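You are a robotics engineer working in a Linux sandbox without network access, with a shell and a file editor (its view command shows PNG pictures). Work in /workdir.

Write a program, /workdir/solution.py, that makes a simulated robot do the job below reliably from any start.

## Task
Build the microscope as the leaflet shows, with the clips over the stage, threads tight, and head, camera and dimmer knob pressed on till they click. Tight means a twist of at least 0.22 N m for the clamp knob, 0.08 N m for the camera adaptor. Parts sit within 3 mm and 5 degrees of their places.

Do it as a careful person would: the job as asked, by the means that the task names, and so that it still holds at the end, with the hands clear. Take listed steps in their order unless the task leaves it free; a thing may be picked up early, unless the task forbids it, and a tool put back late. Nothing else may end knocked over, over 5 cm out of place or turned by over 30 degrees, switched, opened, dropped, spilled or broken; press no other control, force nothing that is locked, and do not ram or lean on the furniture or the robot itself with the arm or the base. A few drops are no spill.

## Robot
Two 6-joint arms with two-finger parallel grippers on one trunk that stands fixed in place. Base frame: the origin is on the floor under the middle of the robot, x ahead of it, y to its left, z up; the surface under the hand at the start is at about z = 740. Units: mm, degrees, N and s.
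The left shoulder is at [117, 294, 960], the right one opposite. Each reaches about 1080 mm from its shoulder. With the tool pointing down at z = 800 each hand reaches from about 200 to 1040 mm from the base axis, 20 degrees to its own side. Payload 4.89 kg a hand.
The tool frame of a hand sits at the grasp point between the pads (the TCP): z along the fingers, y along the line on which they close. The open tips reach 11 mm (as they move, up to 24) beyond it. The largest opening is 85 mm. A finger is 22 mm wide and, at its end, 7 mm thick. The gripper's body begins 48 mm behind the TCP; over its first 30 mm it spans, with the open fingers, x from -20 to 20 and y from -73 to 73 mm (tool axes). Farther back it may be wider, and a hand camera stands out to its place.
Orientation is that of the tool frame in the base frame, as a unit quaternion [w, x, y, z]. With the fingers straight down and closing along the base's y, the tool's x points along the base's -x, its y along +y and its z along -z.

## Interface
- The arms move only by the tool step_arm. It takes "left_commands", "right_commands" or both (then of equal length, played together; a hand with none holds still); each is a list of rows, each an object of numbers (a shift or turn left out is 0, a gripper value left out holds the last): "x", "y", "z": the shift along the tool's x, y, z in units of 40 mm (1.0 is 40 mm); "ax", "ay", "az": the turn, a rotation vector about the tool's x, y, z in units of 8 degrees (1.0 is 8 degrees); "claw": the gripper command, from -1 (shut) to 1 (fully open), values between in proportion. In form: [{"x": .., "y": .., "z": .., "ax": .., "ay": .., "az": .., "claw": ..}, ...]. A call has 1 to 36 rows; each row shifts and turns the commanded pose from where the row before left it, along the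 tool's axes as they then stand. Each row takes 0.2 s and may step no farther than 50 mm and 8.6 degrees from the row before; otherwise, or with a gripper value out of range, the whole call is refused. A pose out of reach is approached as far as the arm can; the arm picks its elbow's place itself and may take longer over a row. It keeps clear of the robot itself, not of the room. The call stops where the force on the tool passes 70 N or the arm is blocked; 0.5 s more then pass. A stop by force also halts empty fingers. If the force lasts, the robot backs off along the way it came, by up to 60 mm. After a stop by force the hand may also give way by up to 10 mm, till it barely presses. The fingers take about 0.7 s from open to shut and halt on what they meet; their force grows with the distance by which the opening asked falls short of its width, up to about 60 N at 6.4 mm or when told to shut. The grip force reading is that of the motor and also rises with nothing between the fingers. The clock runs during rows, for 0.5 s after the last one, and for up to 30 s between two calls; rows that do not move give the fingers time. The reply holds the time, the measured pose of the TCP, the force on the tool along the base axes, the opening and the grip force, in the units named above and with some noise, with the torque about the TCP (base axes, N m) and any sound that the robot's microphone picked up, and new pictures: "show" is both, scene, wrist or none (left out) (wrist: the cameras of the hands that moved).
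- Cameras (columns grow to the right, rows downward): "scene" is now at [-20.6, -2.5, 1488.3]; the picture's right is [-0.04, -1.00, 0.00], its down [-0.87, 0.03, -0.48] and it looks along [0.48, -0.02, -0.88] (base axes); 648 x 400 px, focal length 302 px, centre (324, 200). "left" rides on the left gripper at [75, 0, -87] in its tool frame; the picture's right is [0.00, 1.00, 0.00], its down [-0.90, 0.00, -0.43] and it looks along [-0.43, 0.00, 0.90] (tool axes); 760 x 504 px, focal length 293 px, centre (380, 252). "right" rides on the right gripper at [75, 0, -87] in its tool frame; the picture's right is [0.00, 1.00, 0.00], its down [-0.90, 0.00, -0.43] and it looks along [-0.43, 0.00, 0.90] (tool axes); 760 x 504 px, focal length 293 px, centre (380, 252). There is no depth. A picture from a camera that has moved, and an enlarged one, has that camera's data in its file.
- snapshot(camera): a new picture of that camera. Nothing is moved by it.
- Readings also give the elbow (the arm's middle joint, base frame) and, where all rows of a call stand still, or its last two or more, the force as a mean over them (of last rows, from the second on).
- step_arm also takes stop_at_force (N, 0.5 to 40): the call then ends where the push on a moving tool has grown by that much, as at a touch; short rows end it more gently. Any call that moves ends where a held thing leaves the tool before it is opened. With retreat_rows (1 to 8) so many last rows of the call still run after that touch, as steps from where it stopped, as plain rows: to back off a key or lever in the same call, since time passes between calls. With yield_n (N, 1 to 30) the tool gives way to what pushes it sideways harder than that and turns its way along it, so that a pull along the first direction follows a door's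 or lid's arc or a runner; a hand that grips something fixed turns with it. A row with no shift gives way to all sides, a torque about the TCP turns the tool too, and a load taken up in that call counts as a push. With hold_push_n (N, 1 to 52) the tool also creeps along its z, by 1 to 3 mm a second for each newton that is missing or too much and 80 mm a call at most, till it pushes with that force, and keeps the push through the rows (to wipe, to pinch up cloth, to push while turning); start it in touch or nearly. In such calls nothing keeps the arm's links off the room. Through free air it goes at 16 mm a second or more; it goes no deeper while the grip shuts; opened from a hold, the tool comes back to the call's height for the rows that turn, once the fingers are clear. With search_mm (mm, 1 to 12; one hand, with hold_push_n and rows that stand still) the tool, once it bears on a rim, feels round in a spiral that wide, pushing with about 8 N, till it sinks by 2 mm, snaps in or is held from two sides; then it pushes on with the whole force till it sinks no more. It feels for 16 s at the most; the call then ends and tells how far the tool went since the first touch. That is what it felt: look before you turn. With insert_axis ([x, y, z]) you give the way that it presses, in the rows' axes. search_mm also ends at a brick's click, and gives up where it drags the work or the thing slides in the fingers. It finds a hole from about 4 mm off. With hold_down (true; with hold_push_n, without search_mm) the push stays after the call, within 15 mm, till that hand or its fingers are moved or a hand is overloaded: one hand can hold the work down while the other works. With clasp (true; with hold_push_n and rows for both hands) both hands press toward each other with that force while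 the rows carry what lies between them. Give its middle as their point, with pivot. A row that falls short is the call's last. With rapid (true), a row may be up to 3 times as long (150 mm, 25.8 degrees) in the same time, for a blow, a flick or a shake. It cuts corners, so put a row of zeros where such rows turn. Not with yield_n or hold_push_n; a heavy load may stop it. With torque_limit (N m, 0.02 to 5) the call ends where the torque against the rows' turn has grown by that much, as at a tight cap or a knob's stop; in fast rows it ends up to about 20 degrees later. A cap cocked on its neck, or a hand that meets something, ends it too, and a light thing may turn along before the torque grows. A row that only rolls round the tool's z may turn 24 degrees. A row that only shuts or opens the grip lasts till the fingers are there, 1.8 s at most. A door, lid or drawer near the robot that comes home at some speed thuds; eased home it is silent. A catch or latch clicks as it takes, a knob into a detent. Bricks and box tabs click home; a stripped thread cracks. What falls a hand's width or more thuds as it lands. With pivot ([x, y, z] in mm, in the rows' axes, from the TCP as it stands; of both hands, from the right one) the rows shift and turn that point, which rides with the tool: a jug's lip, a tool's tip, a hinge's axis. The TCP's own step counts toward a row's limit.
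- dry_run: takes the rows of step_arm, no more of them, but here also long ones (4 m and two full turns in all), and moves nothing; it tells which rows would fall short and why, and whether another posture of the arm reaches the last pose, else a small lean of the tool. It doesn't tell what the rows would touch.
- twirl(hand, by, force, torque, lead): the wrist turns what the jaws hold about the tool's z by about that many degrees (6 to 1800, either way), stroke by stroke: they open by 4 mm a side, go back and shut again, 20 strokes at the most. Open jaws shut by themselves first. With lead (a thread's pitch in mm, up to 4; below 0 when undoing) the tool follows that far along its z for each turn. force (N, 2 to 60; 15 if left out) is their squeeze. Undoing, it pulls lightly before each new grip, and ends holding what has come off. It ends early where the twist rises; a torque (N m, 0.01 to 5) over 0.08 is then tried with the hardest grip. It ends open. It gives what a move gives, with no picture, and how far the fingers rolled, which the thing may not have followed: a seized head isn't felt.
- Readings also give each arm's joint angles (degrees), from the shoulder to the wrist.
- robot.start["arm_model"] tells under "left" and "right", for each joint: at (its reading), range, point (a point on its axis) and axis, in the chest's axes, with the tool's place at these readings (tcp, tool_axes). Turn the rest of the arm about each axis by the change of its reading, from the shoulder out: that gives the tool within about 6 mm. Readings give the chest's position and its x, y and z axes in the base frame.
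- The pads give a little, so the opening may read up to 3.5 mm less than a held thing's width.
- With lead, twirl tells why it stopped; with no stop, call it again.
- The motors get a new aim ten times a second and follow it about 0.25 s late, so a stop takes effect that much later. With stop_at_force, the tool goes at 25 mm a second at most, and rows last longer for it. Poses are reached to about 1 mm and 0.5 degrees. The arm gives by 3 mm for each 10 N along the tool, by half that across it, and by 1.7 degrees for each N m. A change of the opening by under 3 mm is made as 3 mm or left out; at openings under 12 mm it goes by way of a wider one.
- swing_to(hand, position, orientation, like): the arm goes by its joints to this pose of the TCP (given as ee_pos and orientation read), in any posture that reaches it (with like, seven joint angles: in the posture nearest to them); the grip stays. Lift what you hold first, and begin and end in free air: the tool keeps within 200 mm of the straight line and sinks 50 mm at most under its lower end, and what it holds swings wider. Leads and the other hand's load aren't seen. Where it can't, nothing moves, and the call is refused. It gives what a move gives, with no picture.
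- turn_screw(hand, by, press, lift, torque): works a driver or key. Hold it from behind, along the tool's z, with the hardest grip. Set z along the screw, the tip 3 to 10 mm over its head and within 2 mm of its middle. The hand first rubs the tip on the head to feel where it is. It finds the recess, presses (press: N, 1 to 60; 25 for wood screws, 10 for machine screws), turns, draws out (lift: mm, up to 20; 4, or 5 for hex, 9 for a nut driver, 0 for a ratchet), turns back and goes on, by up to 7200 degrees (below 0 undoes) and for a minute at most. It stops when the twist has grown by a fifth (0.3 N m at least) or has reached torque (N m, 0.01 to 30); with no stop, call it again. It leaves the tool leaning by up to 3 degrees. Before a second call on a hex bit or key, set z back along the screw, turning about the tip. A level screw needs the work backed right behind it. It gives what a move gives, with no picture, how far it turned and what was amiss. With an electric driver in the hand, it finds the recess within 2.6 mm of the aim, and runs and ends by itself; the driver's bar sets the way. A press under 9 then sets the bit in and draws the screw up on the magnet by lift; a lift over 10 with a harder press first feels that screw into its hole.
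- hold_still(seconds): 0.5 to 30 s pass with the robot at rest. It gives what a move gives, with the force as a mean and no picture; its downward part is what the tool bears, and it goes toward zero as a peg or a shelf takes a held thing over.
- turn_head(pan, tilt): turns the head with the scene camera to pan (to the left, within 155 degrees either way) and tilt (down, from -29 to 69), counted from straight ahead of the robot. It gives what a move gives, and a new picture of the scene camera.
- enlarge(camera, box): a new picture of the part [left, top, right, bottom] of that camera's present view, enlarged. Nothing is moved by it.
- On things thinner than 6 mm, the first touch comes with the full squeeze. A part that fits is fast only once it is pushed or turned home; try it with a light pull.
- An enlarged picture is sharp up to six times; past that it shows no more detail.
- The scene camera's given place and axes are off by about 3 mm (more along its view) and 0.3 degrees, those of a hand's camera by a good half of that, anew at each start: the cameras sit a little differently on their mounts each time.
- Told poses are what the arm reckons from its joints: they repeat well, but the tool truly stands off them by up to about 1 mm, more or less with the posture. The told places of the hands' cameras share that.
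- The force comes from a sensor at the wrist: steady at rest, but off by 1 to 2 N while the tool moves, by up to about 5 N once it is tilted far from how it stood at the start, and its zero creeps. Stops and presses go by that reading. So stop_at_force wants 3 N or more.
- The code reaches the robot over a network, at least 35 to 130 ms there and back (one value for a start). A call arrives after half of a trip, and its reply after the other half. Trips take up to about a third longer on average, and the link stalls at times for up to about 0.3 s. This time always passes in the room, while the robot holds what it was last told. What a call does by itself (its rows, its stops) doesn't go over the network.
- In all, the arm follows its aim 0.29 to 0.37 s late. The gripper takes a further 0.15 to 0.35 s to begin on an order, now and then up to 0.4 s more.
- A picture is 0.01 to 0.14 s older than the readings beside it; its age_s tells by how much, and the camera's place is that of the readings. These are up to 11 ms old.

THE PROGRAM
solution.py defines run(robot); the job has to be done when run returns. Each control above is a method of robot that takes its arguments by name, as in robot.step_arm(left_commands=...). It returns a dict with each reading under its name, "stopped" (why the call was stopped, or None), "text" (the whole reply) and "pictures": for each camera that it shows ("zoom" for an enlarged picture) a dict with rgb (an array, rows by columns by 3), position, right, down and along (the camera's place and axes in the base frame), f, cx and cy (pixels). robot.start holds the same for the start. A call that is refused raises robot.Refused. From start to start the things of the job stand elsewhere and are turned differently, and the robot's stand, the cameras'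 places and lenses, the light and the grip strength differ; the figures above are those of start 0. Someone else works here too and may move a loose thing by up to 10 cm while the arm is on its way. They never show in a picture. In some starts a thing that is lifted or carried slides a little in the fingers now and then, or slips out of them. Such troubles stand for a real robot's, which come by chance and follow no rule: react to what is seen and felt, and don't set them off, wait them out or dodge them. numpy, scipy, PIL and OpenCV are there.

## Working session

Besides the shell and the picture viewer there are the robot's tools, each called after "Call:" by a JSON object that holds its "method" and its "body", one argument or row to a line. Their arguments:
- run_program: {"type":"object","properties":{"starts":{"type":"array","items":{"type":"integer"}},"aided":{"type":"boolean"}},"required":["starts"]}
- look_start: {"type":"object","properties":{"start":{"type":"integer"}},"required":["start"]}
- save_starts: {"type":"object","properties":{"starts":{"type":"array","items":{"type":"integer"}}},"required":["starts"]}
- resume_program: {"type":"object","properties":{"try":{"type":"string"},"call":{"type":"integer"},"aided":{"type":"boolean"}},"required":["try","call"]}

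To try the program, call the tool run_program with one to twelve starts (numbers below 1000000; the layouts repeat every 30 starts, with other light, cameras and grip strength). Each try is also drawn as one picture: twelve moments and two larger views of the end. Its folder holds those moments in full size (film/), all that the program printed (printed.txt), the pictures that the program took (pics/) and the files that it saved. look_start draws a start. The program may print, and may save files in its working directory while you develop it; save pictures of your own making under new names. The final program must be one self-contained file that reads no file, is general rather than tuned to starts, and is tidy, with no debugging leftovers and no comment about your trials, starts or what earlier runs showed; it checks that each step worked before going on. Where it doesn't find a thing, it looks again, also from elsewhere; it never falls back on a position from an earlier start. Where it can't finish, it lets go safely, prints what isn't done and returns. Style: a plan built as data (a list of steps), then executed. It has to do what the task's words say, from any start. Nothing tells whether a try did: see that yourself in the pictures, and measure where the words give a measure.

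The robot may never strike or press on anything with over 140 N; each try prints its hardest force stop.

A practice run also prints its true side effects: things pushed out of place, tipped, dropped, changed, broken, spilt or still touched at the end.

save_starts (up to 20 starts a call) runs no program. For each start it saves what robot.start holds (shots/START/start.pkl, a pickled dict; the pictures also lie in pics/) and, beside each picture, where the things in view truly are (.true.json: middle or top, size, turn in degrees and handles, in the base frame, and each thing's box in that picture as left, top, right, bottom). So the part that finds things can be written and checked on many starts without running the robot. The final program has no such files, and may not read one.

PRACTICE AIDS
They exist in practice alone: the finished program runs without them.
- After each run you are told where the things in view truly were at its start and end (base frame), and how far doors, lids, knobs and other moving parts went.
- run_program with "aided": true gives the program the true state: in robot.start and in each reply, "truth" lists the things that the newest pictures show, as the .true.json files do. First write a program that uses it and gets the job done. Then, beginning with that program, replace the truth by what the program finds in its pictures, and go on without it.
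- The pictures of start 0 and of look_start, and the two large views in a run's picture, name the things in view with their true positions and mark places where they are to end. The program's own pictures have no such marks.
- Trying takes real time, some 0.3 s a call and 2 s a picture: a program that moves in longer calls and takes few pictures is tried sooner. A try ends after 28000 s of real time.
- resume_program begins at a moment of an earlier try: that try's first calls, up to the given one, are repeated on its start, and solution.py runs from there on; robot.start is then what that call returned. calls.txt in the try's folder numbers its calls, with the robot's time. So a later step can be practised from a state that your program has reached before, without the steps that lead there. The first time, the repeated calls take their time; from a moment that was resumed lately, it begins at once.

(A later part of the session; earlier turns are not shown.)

```bash
cd /workdir && ls && ls runs | tail -8 && cat tmp/cfg.json && wc -l src/*.py dev/hooks.py solution.py
```

```text
dev
pics
runs
shots
solution.py
src
start0
tile.py
tmp
011_start0
011_start13
011_start19
011_start3
012_start0
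012_start13
012_start19
012_start3
{"cached":1,"bail":2600}
   112 src/a_geo.py
   321 src/b_shape.py
   102 src/c_kit.py
   141 src/d_arm.py
   207 src/e_view.py
   475 src/f_find.py
   283 src/g_motion.py
   272 src/h_bench.py
   199 src/i_grasp.py
    51 src/j_plan.py
    86 src/k_job.py
   321 src/l_job.py
    90 dev/hooks.py
  2662 solution.py
  5322 total
```

```bash
cd /workdir && cat src/l_job.py
```

```text
# ---------------------------------------------------------------------------
# Doing the steps
# ---------------------------------------------------------------------------

SEATED = 2.3        # a part that is no higher than this above its seat sits in it
PITCH = 1.25


def span_for(shape):
    return float(np.clip(2.2 * shape.radius + 50, 100, 200))


class Job(Scheme):
    def __init__(self, robot):
        super().__init__(robot)
        self.todo = list(PLAN)
        self.part = self.move = None        # the part at hand, and how it is being moved
        self.fast = False                   # it has clicked, or its thread is tight

    def note(self, *words, **things):
        pass

    # -- Looking

    def screens_for(self, part):
        return [body for body in self.others(part) if body.shape.spacing <= 3 and body.near(part, 60)]

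    def restock(self, views=()):
        self.take_stock([step.shape.name for step in self.todo], views)

    def inspect(self, step):
        """Choose a loose part for the step, and find out just how it lies."""
        views = []
        for attempt in range(6):
            parts = [part for part in self.loose if part.shape is step.shape]
            if self.part not in parts:
                self.part = min(parts, key=lambda part: np.linalg.norm(part.middle - self.mouth(step)), default=None)
            if self.part is not None:
                part, views = self.part, []
                for _ in range(2):
                    views += self.look_round(part.middle, 2, 150 + part.shape.radius, span_for(part.shape) + 50,
                                             eyes=[view.eye for view in views], part=part)
                    seen = self.recognise(part, views)
                    self.note("inspect", seen, views=views, bodies=[part])
                    if seen:
                        return
            if self.part is None or attempt % 2 or not self.seek(self.part):
                self.restock(views)
        raise Trouble(f"no {step.shape.name} is to be seen")

    def sight(self, arm, part, point):
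        """Close pictures of a part at the microscope, which is first put where the arm's camera shows it."""
        span = span_for(part.shape) + 10
        wide, close = arm.look((point + self.base.middle) / 2, 330), arm.look(point, span)
        if not self.track([wide], [part], self.base.middle, math.inf, 10.0, level(5, 2)):
            raise Trouble("the microscope is no longer where it was")
        self.track([close], [part], point, 50, 4.0, level(1.2, 0.5))
        if arm.other.parked:
            return [close]
        return [close, self.line_up(arm.other.look(point, span + 10), [part], point)]

    def see_load(self, arm, views):
        """Find how the part lies between the fingers; it may have slid."""
        held, tool = arm.held, arm.tool
        shape, screens = held.shape, self.screens_for(held)
        pinch = apply(tool, (0, 0, tip_reach(arm.opening) - 5))
        down = -unit(Z - tool[2, 1] * tool[:3, 1])
        slides = np.array([moved(turned(held.T, turn(tool[:3, 1], tip), pinch), sunk * down + aside * np.cross(down, tool[:3, 1]))
                           for tip in range(-24, 25, 6) for aside in range(-4, 5, 2) for sunk in range(-6, 19, 2)])
        search = Search(views, self.tops())
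        search.assume(self.bodies)
        slides = slides[np.argsort(-search.marks(shape, slides)[0])[:3]]
        spin = 3.0 if self.move.hold.across == ALL_ROUND else 0.7
        kept = fit_edges(shape, held.T, views, screens, 3.0, slack((1.0, 0.7, 1.2), (0.5, 0.8, spin), tool))
        fits = [fit_edges(shape, T, views, screens, 3.0, slack((2.0, 1.0, 2.0), (0.7, 3.0, spin), tool))
                for T in (held.T, *slides)]
        slid = max(fits, key=lambda fit: fit.support)
        fit = slid if slid.support > (1.2 if len(views) > 1 else 1.6) * kept.support else kept
        self.note("load", [round(f.support, 2) for f in (kept, *fits)], fit.count, apply(fit.T, shape.middle) - held.middle, tool[:3, :3].T @ rotvec(fit.T @ inverse(held.T)), views=views, bodies=[Body(shape, fit.T), *screens], prior=held)
        if fit.support < 0.13 and fit.count > 60:
            raise Trouble(f"the {shape.name} doesn't show between the fingers")
        arm.load.T = inverse(tool) @ fit.T

    def see_at_seat(self, step):
        """How high above its seat pictures show the part at hand; None if it isn't there."""
        part, shape = self.part, step.shape
        joint = (step.axis, 0, 0)
        if part is None or np.linalg.norm((apply(part.T, joint) - self.mouth(step))[:2]) > 25:
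            return None
        arm = self.move.arm
        for attempt in range(3):
            spin = turn(Z, heading(part.T[:3, 0]) - heading(self.seat(step)[:3, 0]))
            if attempt and not self.look_round(apply(self.seat(step), shape.middle), 1, 170 + shape.radius, 300, arm,
                                               [(arm.tool @ arm.camera.seat)[:3, 3]], part):
                break
            views = self.sight(arm, part, apply(self.seat(step) @ spin, shape.middle))
            seat = self.seat(step)
            seat = seat @ spin if step.swivels else min(shape.copies(seat), key=lambda T: gap(T, part.T)[1])
            fits = [fit_edges(shape, shift(z=height) @ seat, views, self.screens_for(part), 3.0,
                              slack((0.5, 0.5, 1.5), (0.7, 0.7, 5.0 if step.swivels else 1.5)), pivot=apply(seat, joint))
                    for height in np.linspace(0, step.depth, 2 + min(int(step.depth / 5), 6))]
            fit = max(fits, key=lambda fit: fit.support * (1.15 if fit is fits[0] else 1.0))
            height = apply(fit.T, joint)[2] - seat[2, 3]
            self.note("check", [round(f.support, 2) for f in fits], fit.count, apply(fit.T, joint) - apply(seat, joint), rotvec(fit.T @ inverse(seat)), views=views, bodies=[Body(shape, fit.T), *self.screens_for(part)])
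            if fit.support > 0.22 and fit.count > 40:
                yaw = turn(Z, heading(fit.T[:3, 0]) - heading(seat[:3, 0]))
                part.T = shift(z=height) @ turned(seat, yaw, apply(seat, joint))
                return height
        part.T = moved(part.T, (TABLE_TOP + 20 - part.middle[2]) * Z)
        return None

    # -- Handling

    def take(self, move, lift):
        arm, part, shape = move.arm, self.part, self.part.shape
        self.move = move
        self.note("move", move=move)
        arm.other.park()
        arm.travel(part.T @ move.grasp @ shift(z=-BACK), move.opening)
        view = arm.look(part.middle, span_for(shape))
        fit = fit_edges(shape, part.T, [view], self.screens_for(part), 2.5, slack(0.6, 0.7))
        self.note("hover", fit.support, fit.T[:3, 3] - part.T[:3, 3], gap(fit.T, part.T)[1], views=[view], bodies=[Body(shape, fit.T)])
        if fit.support < 0.12 and fit.count > 40:
            raise Trouble(f"the {shape.name} is no longer where it was")
        part.T = fit.T
        grasp = part.T @ move.grasp
        arm.ease(grasp @ shift(z=-28), 50)
        arm.ease(grasp, stop_at_force=8)
        if gap(arm.tool, grasp)[0] > 2.5:
            raise Trouble(f"the fingers met something on their way to the {shape.name}")
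        width = arm.grip(move.hold.width - move.hold.squeeze)
        self.note("grip", width, move.hold.width, arm.read("gripper_force"), arm.read("force"))
        if not move.hold.fits(width):
            arm.grip(move.opening)
            raise Trouble(f"the fingers did not close on the {shape.name} as expected")
        self.loose.remove(part)
        arm.load = Body(shape, inverse(arm.tool) @ part.T)
        arm.load.T[1, 3] -= apply(arm.load.T @ move.hold.at, (0, 0, (move.hold.low + move.hold.high) / 2))[1]
        if lift:
            arm.slide(moved(arm.aim, lift * Z), 40)

    def let_go(self):
        """Open the fingers a little and draw back; the part counts as loose again."""
        arm = self.move.arm
        self.part.T, arm.load = arm.held.T, None
        self.loose.append(self.part)
        arm.grip(self.move.hold.opened(NARROW))
        arm.slide(arm.aim @ shift(z=-BACK), 60)

    def put_down(self, goal):
        arm = self.move.arm
        arm.travel(shift(z=HOVER) @ goal @ inverse(arm.load.T))
        if not arm.ease(shift(z=8) @ goal @ inverse(arm.load.T), 20, stop_at_force=4)["stopped"]:
            arm.ease(shift(z=-1.5) @ goal @ inverse(arm.load.T), 10, stop_at_force=4)
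        self.let_go()

    def insert(self, step, spin):
        """Bring the held part down into its seat, as far as a light push takes it; False if it stays out."""
        arm = self.move.arm

        def tool_at(height):
            return shift(z=height) @ self.seat(step) @ spin @ inverse(arm.load.T)

        def height():
            return float(apply(arm.held.T, (step.axis, 0, 0))[2] - self.seat(step)[2, 3])

        arm.travel(tool_at(step.depth + HOVER))
        held, mouth = arm.held, self.mouth(step)
        stops = [tool_at(0) @ turn(Z, yaw) for yaw in range(0, 360, 60 if step.torque else 360)]
        marks = np.concatenate([held.skin[::len(held.shape.skin) // 16], np.tile(mouth + 3 * Z, (6, 1))])
        self.watch(arm, marks, [*stops, tool_at(0) @ shift(z=-BACK - 30)])
        self.see_load(arm, self.sight(arm, held, (mouth + held.middle) / 2))
        if not arm.ease(tool_at(step.depth + 6), 25, stop_at_force=5)["stopped"]:
            arm.ease(tool_at(max(step.depth - 18, -1)), 10, stop_at_force=5)
        self.note("touch", height(), step.depth, arm.read("force"))
        entered = max(step.depth - SEATED, step.depth / 2)
        enough = entered if step.press or step.torque else min(entered, SEATED)
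        for width in (0, 3, 6) if height() < entered else (3, 6):
            if width:
                arm.play([], wait=3, hold_push_n=10, search_mm=width, insert_axis=[float(v) for v in -arm.tool[2, :3]])
                self.note("searched", height(), arm.read("force"))
            if height() < entered and not step.torque:
                arm.slide(moved(arm.aim, -(height() + 8) * Z), 25 if height() > 20 else 10, stop_at_force=14)
                self.note("down", height(), arm.read("force"))
            if height() < enough:
                return True
        arm.slide(moved(arm.aim, (step.depth + HOVER - height()) * Z), 30)
        return False

    def screw(self, step):
        """Turn the held part till the twist at the wrist is half as much again as its thread needs."""
        arm = self.move.arm
        for _ in range(3):
            reply = self.call("twirl", hand=arm.side, by=1260, force=25, torque=1.5 * step.torque, lead=PITCH)
            arm.aim = arm.tool
            self.note("twirl", arm.held.T[2, 3] - self.seat(step)[2, 3], arm.read("moment"))
            self.fast = "rose to the torque" in reply["text"]
            if self.fast or "hold nothing" in reply["text"]:
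                break

    def press(self, step):
        """Press the part home with the shut finger tips, harder each time till it clicks."""
        arm, top = self.move.arm, apply(self.seat(step), step.press)
        above = frame(-Z, (self.move.goal @ self.move.grasp)[:3, 1], top + (step.depth + 4 + tip_reach(0)) * Z)
        arm.travel(moved(above, 25 * Z))
        arm.grip(0)
        for speed in (8, 16, 25):
            self.sounds = ""
            arm.ease(above, 40)
            arm.ease(moved(above, -(step.depth + 24) * Z), speed, stop_at_force=40)
            self.note("pressed", arm.tool[2, 3] - tip_reach(0) - top[2], self.sounds)
            self.fast = "snap" in self.sounds
            if self.fast:
                break
        arm.slide(moved(above, 15 * Z), 50)
        arm.grip(WIDEST)

    def take_at_seat(self, step, lift):
        move = Planner(self, self.part, [self.part.T], step.shape.copies(self.seat(step)), 2.0, min(step.slant, 15)).best()
        if move is None:
            raise Trouble(f"there is no room to turn the {step.name}")
        self.take(move, lift)

    def swivel(self, step):
        """Turn a part in its hole till it points as it should."""
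        self.take_at_seat(step, 2.5)
        arm, seat = self.move.arm, self.seat(step)
        by = wrap(heading(seat[:3, 0]) - heading(arm.held.T[:3, 0]))
        arcs = [np.array([turned(arm.aim, turn(Z, yaw), seat[:3, 3]) for yaw in np.linspace(0, way, 2 + int(abs(way) / 6))])
                for way in (by, by - math.copysign(360, by))]
        arm.play(min(arcs, key=lambda arc: np.abs(np.diff(arm.joints(arc), axis=0)).sum())[1:])
        arm.slide(moved(arm.aim, -8 * Z), 10, stop_at_force=8)
        self.let_go()

    def bring(self, step, lift=30.0):
        """Take the part at hand and put it into its seat, or else down where it can be taken better."""
        move, seat = self.plan_move(step, self.part), self.seat(step)
        self.take(move, lift)
        if gap(move.goal, seat)[0] > 1:
            self.put_down(move.goal)
            return
        self.sounds = ""
        if not any(self.insert(step, inverse(seat) @ move.goal) for _ in range(2)):
            raise Trouble(f"the {step.name} would not go in")
        self.fast = bool(step.press) and "snap" in self.sounds
        if step.torque:
            self.screw(step)
        self.let_go()

    # -- Working through the plan

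    def advance(self, step):
        """Look how far the step has got, and do what comes next; True if nothing is left to do."""
        height, fixed = self.see_at_seat(step), bool(step.press or step.torque)
        if height is None:
            self.inspect(step)
            self.bring(step)
        elif height > (step.depth - SEATED if fixed else SEATED):
            self.bring(step, step.depth + HOVER - height)
        elif step.press and (height > SEATED or not self.fast):
            self.press(step)
        elif step.torque and (height > SEATED or not self.fast):
            self.take_at_seat(step, 0.0)
            self.screw(step)
            self.let_go()
        elif step.swivels and step.shape.apart(self.part.T, self.seat(step))[1] > 2.5:
            self.swivel(step)
        else:
            self.part.T[2, 3] = self.seat(step)[2, 3]
            return True
        return False

    def recover(self, trouble):
        """Get the hands empty and clear, and avoid the same move from now on."""
        self.note("TROUBLE", trouble)
        move = self.move
        if move is not None:
            self.mishaps += [(move.arm, T @ move.grasp) for T in (move.start, move.goal)]
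        for arm in self.arms:
            if arm.load is not None and isinstance(trouble, Dropped):
                self.let_go()
                self.part.T = moved(self.part.T, (TABLE_TOP + 20 - self.part.middle[2]) * Z)
            elif arm.load is not None:
                self.put_down(move.start)
            elif arm.room(arm.aim[None])[0] < 15:
                arm.slide(arm.aim @ shift(z=-BACK), 50)

    def do(self, step):
        self.part, self.move, self.fast, self.mishaps = None, None, False, []
        trouble = None
        for _ in range(16):
            try:
                if trouble is not None:
                    trouble, last = None, trouble
                    self.recover(last)
                if self.advance(step):
                    self.loose.remove(self.part)
                    self.built[step.name] = self.part
                    return
            except Trouble as new:
                trouble = new
        raise trouble or Trouble("it doesn't come to sit as it should")

    def prepare(self):
        self.find_base()
        self.calibrate()
        self.restock()

    def work(self):
        while self.todo:
            self.do(self.todo[0])
            self.todo.pop(0)
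        self.clear_the_view()


def run(robot):
    job = Job(robot)
    job.prepare()
    job.work()
```

Call:
{"method": "run_program", "body": {
  "starts": [0,3,13,19],
  "aided": true
}}

```text
start 0: the program ran to its end; ended at 1826 s after 734 calls; force stops 0; side effects: none; picture: runs/013_start0/film.png
truly, at the start (base frame, mm): stage plate middle [235.0, 138.0, 756.0], turned -40.0 degrees; stage clip middle [275.0, 337.0, 752.0], turned -12.0 degrees; stage clip middle [433.0, 148.0, 756.0], turned -145.0 degrees; long spacer middle [256.0, 37.0, 770.0], turned 83.0 degrees; short spacer middle [363.0, 282.0, 758.0], turned 93.0 degrees; ring light middle [467.0, 230.0, 764.0], turned -90.0 degrees; focus arm middle [468.0, 303.0, 768.0], turned -90.0 degrees; column washer middle [215.0, 233.0, 752.0], turned -160.0 degrees; zoom body middle [335.0, 184.0, 787.0], turned -157.0 degrees; eye tube middle [253.0, -288.0, 769.0], turned 129.0 degrees; eyepiece middle [355.0, -93.0, 768.0], turned 174.0 degrees; eye cup middle [434.0, -231.0, 759.0], turned 93.0 degrees; eye tube middle [595.0, -197.0, 769.0], turned -166.0 degrees; eyepiece middle [285.0, -202.0, 768.0], turned -143.0 degrees; eye cup middle [535.0, -272.0, 759.0], turned 157.0 degrees; dimmer knob middle [600.0, -149.0, 757.0], turned 22.0 degrees
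truly, at the end (base frame, mm): stage plate middle [395.0, 24.0, 774.0], turned -32.0 degrees; stage clip middle [413.0, -10.0, 776.0], turned 26.0 degrees; stage clip middle [413.0, 61.0, 776.0], turned 152.0 degrees; long spacer middle [490.0, 25.0, 792.0], turned 90.0 degrees; short spacer middle [490.0, 25.0, 848.0], turned 90.0 degrees; ring light middle [437.0, 25.0, 826.0], turned -90.0 degrees; focus arm middle [438.0, 25.0, 874.0], turned -90.0 degrees; column washer middle [491.0, 25.0, 896.0], turned -158.0 degrees; zoom body middle [395.0, 19.0, 871.0], turned -90.0 degrees; eye tube middle [379.0, -9.0, 941.0], turned 135.0 degrees; eyepiece middle [379.0, 59.0, 963.0], turned -172.0 degrees; eye cup middle [379.0, 59.0, 982.0], turned 87.0 degrees; eye tube middle [379.0, 59.0, 941.0], turned -164.0 degrees; eyepiece middle [379.0, -9.0, 963.0], turned -133.0 degrees; eye cup middle [379.0, -9.0, 982.0], turned 163.0 degrees; dimmer knob middle [340.0, -25.0, 780.0], turned 24.0 degrees

start 3: the program ran to its end; ended at 1601 s after 687 calls; force stops 0; side effects: none; picture: runs/013_start3/film.png
truly, at the start (base frame, mm): stage plate middle [379.0, 60.0, 756.0], turned 166.0 degrees; stage clip middle [380.0, 264.0, 746.0], turned 40.0 degrees; stage clip middle [498.0, 191.0, 756.0], turned -179.0 degrees; long spacer middle [389.0, -19.0, 770.0], turned -119.0 degrees; short spacer middle [628.0, 41.0, 758.0], turned -72.0 degrees; ring light middle [616.0, 130.0, 764.0], turned -90.0 degrees; focus arm middle [630.0, 244.0, 768.0], turned 47.0 degrees; column washer middle [506.0, 98.0, 754.0], turned -143.0 degrees; zoom body middle [403.0, -112.0, 787.0], turned 61.0 degrees; eye tube middle [725.0, -315.0, 769.0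], turned 6.0 degrees; eyepiece middle [625.0, -327.0, 768.0], turned 9.0 degrees; eye cup middle [362.0, -355.0, 756.0], turned 161.0 degrees; eye tube middle [394.0, -280.0, 769.0], turned 160.0 degrees; eyepiece middle [460.0, -437.0, 753.0], turned 15.0 degrees; eye cup middle [486.0, -216.0, 759.0], turned 149.0 degrees; dimmer knob middle [556.0, -255.0, 757.0], turned 98.0 degrees
truly, at the end (base frame, mm): stage plate middle [545.0, -75.0, 774.0], turned 174.0 degrees; stage clip middle [563.0, -110.0, 776.0], turned 26.0 degrees; stage clip middle [562.0, -39.0, 776.0], turned 150.0 degrees; long spacer middle [640.0, -75.0, 792.0], turned -90.0 degrees; short spacer middle [640.0, -75.0, 848.0], turned -90.0 degrees; ring light middle [587.0, -75.0, 826.0], turned -90.0 degrees; focus arm middle [588.0, -75.0, 874.0], turned -90.0 degrees; column washer middle [641.0, -75.0, 896.0], turned -143.0 degrees; zoom body middle [546.0, -80.0, 871.0], turned -89.0 degrees; eye tube middle [530.0, -109.0, 941.0], turned 11.0 degrees; eyepiece middle [529.0, -41.0, 963.0], turned 13.0 degrees; eye cup middle [530.0, -109.0, 982.0], turned 167.0 degrees; eye tube middle [529.0, -42.0, 941.0], turned 150.0 degrees; eyepiece middle [530.0, -109.0, 963.0], turned 59.0 degrees; eye cup middle [529.0, -41.0, 982.0], turned 136.0 degrees; dimmer knob middle [490.0, -125.0, 780.0], turned 92.0 degrees

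start 13: the program ran to its end; ended at 1609 s after 727 calls; force stops 0; side effects: none; picture: runs/013_start13/film.png
truly, at the start (base frame, mm): stage plate middle [380.0, 160.0, 756.0], turned -90.0 degrees; stage clip middle [381.0, 343.0, 753.0], turned -95.0 degrees; stage clip middle [465.0, 262.0, 756.0], turned -10.0 degrees; long spacer middle [460.0, 150.0, 770.0], turned -90.0 degrees; short spacer middle [535.0, 150.0, 758.0], turned -90.0 degrees; ring light middle [566.0, 230.0, 764.0], turned -90.0 degrees; focus arm middle [567.0, 303.0, 768.0], turned -90.0 degrees; column washer middle [461.0, 203.0, 754.0], turned 167.0 degrees; zoom body middle [445.0, -121.0, 787.0], turned -90.0 degrees; eye tube middle [367.0, -89.0, 769.0], turned -113.0 degrees; eyepiece middle [720.0, -134.0, 768.0], turned -76.0 degrees; eye cup middle [577.0, -232.0, 759.0], turned -121.0 degrees; eye tube middle [480.0, -255.0, 771.0], turned -90.0 degrees; eyepiece middle [638.0, -269.0, 768.0], turned -36.0 degrees; eye cup middle [360.0, -230.0, 759.0], turned -90.0 degrees; dimmer knob middle [310.0, -243.0, 752.0], turned -155.0 degrees
truly, at the end (base frame, mm): stage plate middle [495.0, 25.0, 774.0], turned -90.0 degrees; stage clip middle [512.0, -11.0, 776.0], turned 28.0 degrees; stage clip middle [512.0, 60.0, 776.0], turned 153.0 degrees; long spacer middle [590.0, 25.0, 792.0], turned -90.0 degrees; short spacer middle [590.0, 25.0, 848.0], turned -90.0 degrees; ring light middle [536.0, 25.0, 826.0], turned -90.0 degrees; focus arm middle [538.0, 25.0, 874.0], turned -90.0 degrees; column washer middle [591.0, 25.0, 896.0], turned 163.0 degrees; zoom body middle [495.0, 19.0, 871.0], turned -89.0 degrees; eye tube middle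 [479.0, 58.0, 941.0], turned -110.0 degrees; eyepiece middle [479.0, 58.0, 963.0], turned -44.0 degrees; eye cup middle [478.0, 58.0, 982.0], turned -115.0 degrees; eye tube middle [480.0, -9.0, 941.0], turned -92.0 degrees; eyepiece middle [480.0, -9.0, 963.0], turned -33.0 degrees; eye cup middle [480.0, -9.0, 982.0], turned -89.0 degrees; dimmer knob middle [440.0, -25.0, 780.0], turned -148.0 degrees

start 19: the program ran to its end; ended at 1560 s after 694 calls; force stops 0; side effects: none; picture: runs/013_start19/film.png
truly, at the start (base frame, mm): stage plate middle [358.0, 174.0, 756.0], turned 64.0 degrees; stage clip middle [308.0, 328.0, 756.0], turned -167.0 degrees; stage clip middle [280.0, 59.0, 753.0], turned -43.0 degrees; long spacer middle [403.0, 308.0, 770.0], turned 95.0 degrees; short spacer middle [283.0, 250.0, 758.0], turned -31.0 degrees; ring light middle [490.0, 162.0, 764.0], turned -90.0 degrees; focus arm middle [528.0, 323.0, 768.0], turned 81.0 degrees; column washer middle [401.0, 254.0, 754.0], turned -161.0 degrees; zoom body middle [395.0, -121.0, 787.0], turned -90.0 degrees; eye tube middle [470.0, -149.0, 769.0], turned -19.0 degrees; eyepiece middle [296.0, -266.0, 768.0], turned -71.0 degrees; eye cup middle [263.0, -216.0, 756.0], turned -92.0 degrees; eye tube middle [636.0, -270.0, 769.0], turned -152.0 degrees; eyepiece middle [397.0, -374.0, 753.0], turned -47.0 degrees; eye cup middle [476.0, -93.0, 759.0], turned 62.0 degrees; dimmer knob middle [336.0, -102.0, 757.0], turned -132.0 degrees
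truly, at the end (base frame, mm): stage plate middle [445.0, 25.0, 774.0], turned 64.0 degrees; stage clip middle [463.0, -10.0, 776.0], turned 24.0 degrees; stage clip middle [463.0, 60.0, 776.0], turned 152.0 degrees; long spacer middle [540.0, 25.0, 792.0], turned 90.0 degrees; short spacer middle [540.0, 25.0, 848.0], turned 0.0 degrees; ring light middle [486.0, 25.0, 826.0], turned -90.0 degrees; focus arm middle [488.0, 25.0, 874.0], turned -90.0 degrees; column washer middle [541.0, 25.0, 896.0], turned -166.0 degrees; zoom body middle [445.0, 19.0, 871.0], turned -90.0 degrees; eye tube middle [429.0, 59.0, 941.0], turned -16.0 degrees; eyepiece middle [429.0, 60.0, 963.0], turned -68.0 degrees; eye cup middle [428.0, -9.0, 983.0], turned -78.0 degrees; eye tube middle [429.0, -9.0, 941.0], turned -144.0 degrees; eyepiece middle [428.0, -9.0, 963.0], turned -95.0 degrees; eye cup middle [430.0, 60.0, 982.0], turned 57.0 degrees; dimmer knob middle [390.0, -25.0, 780.0], turned -126.0 degrees
```

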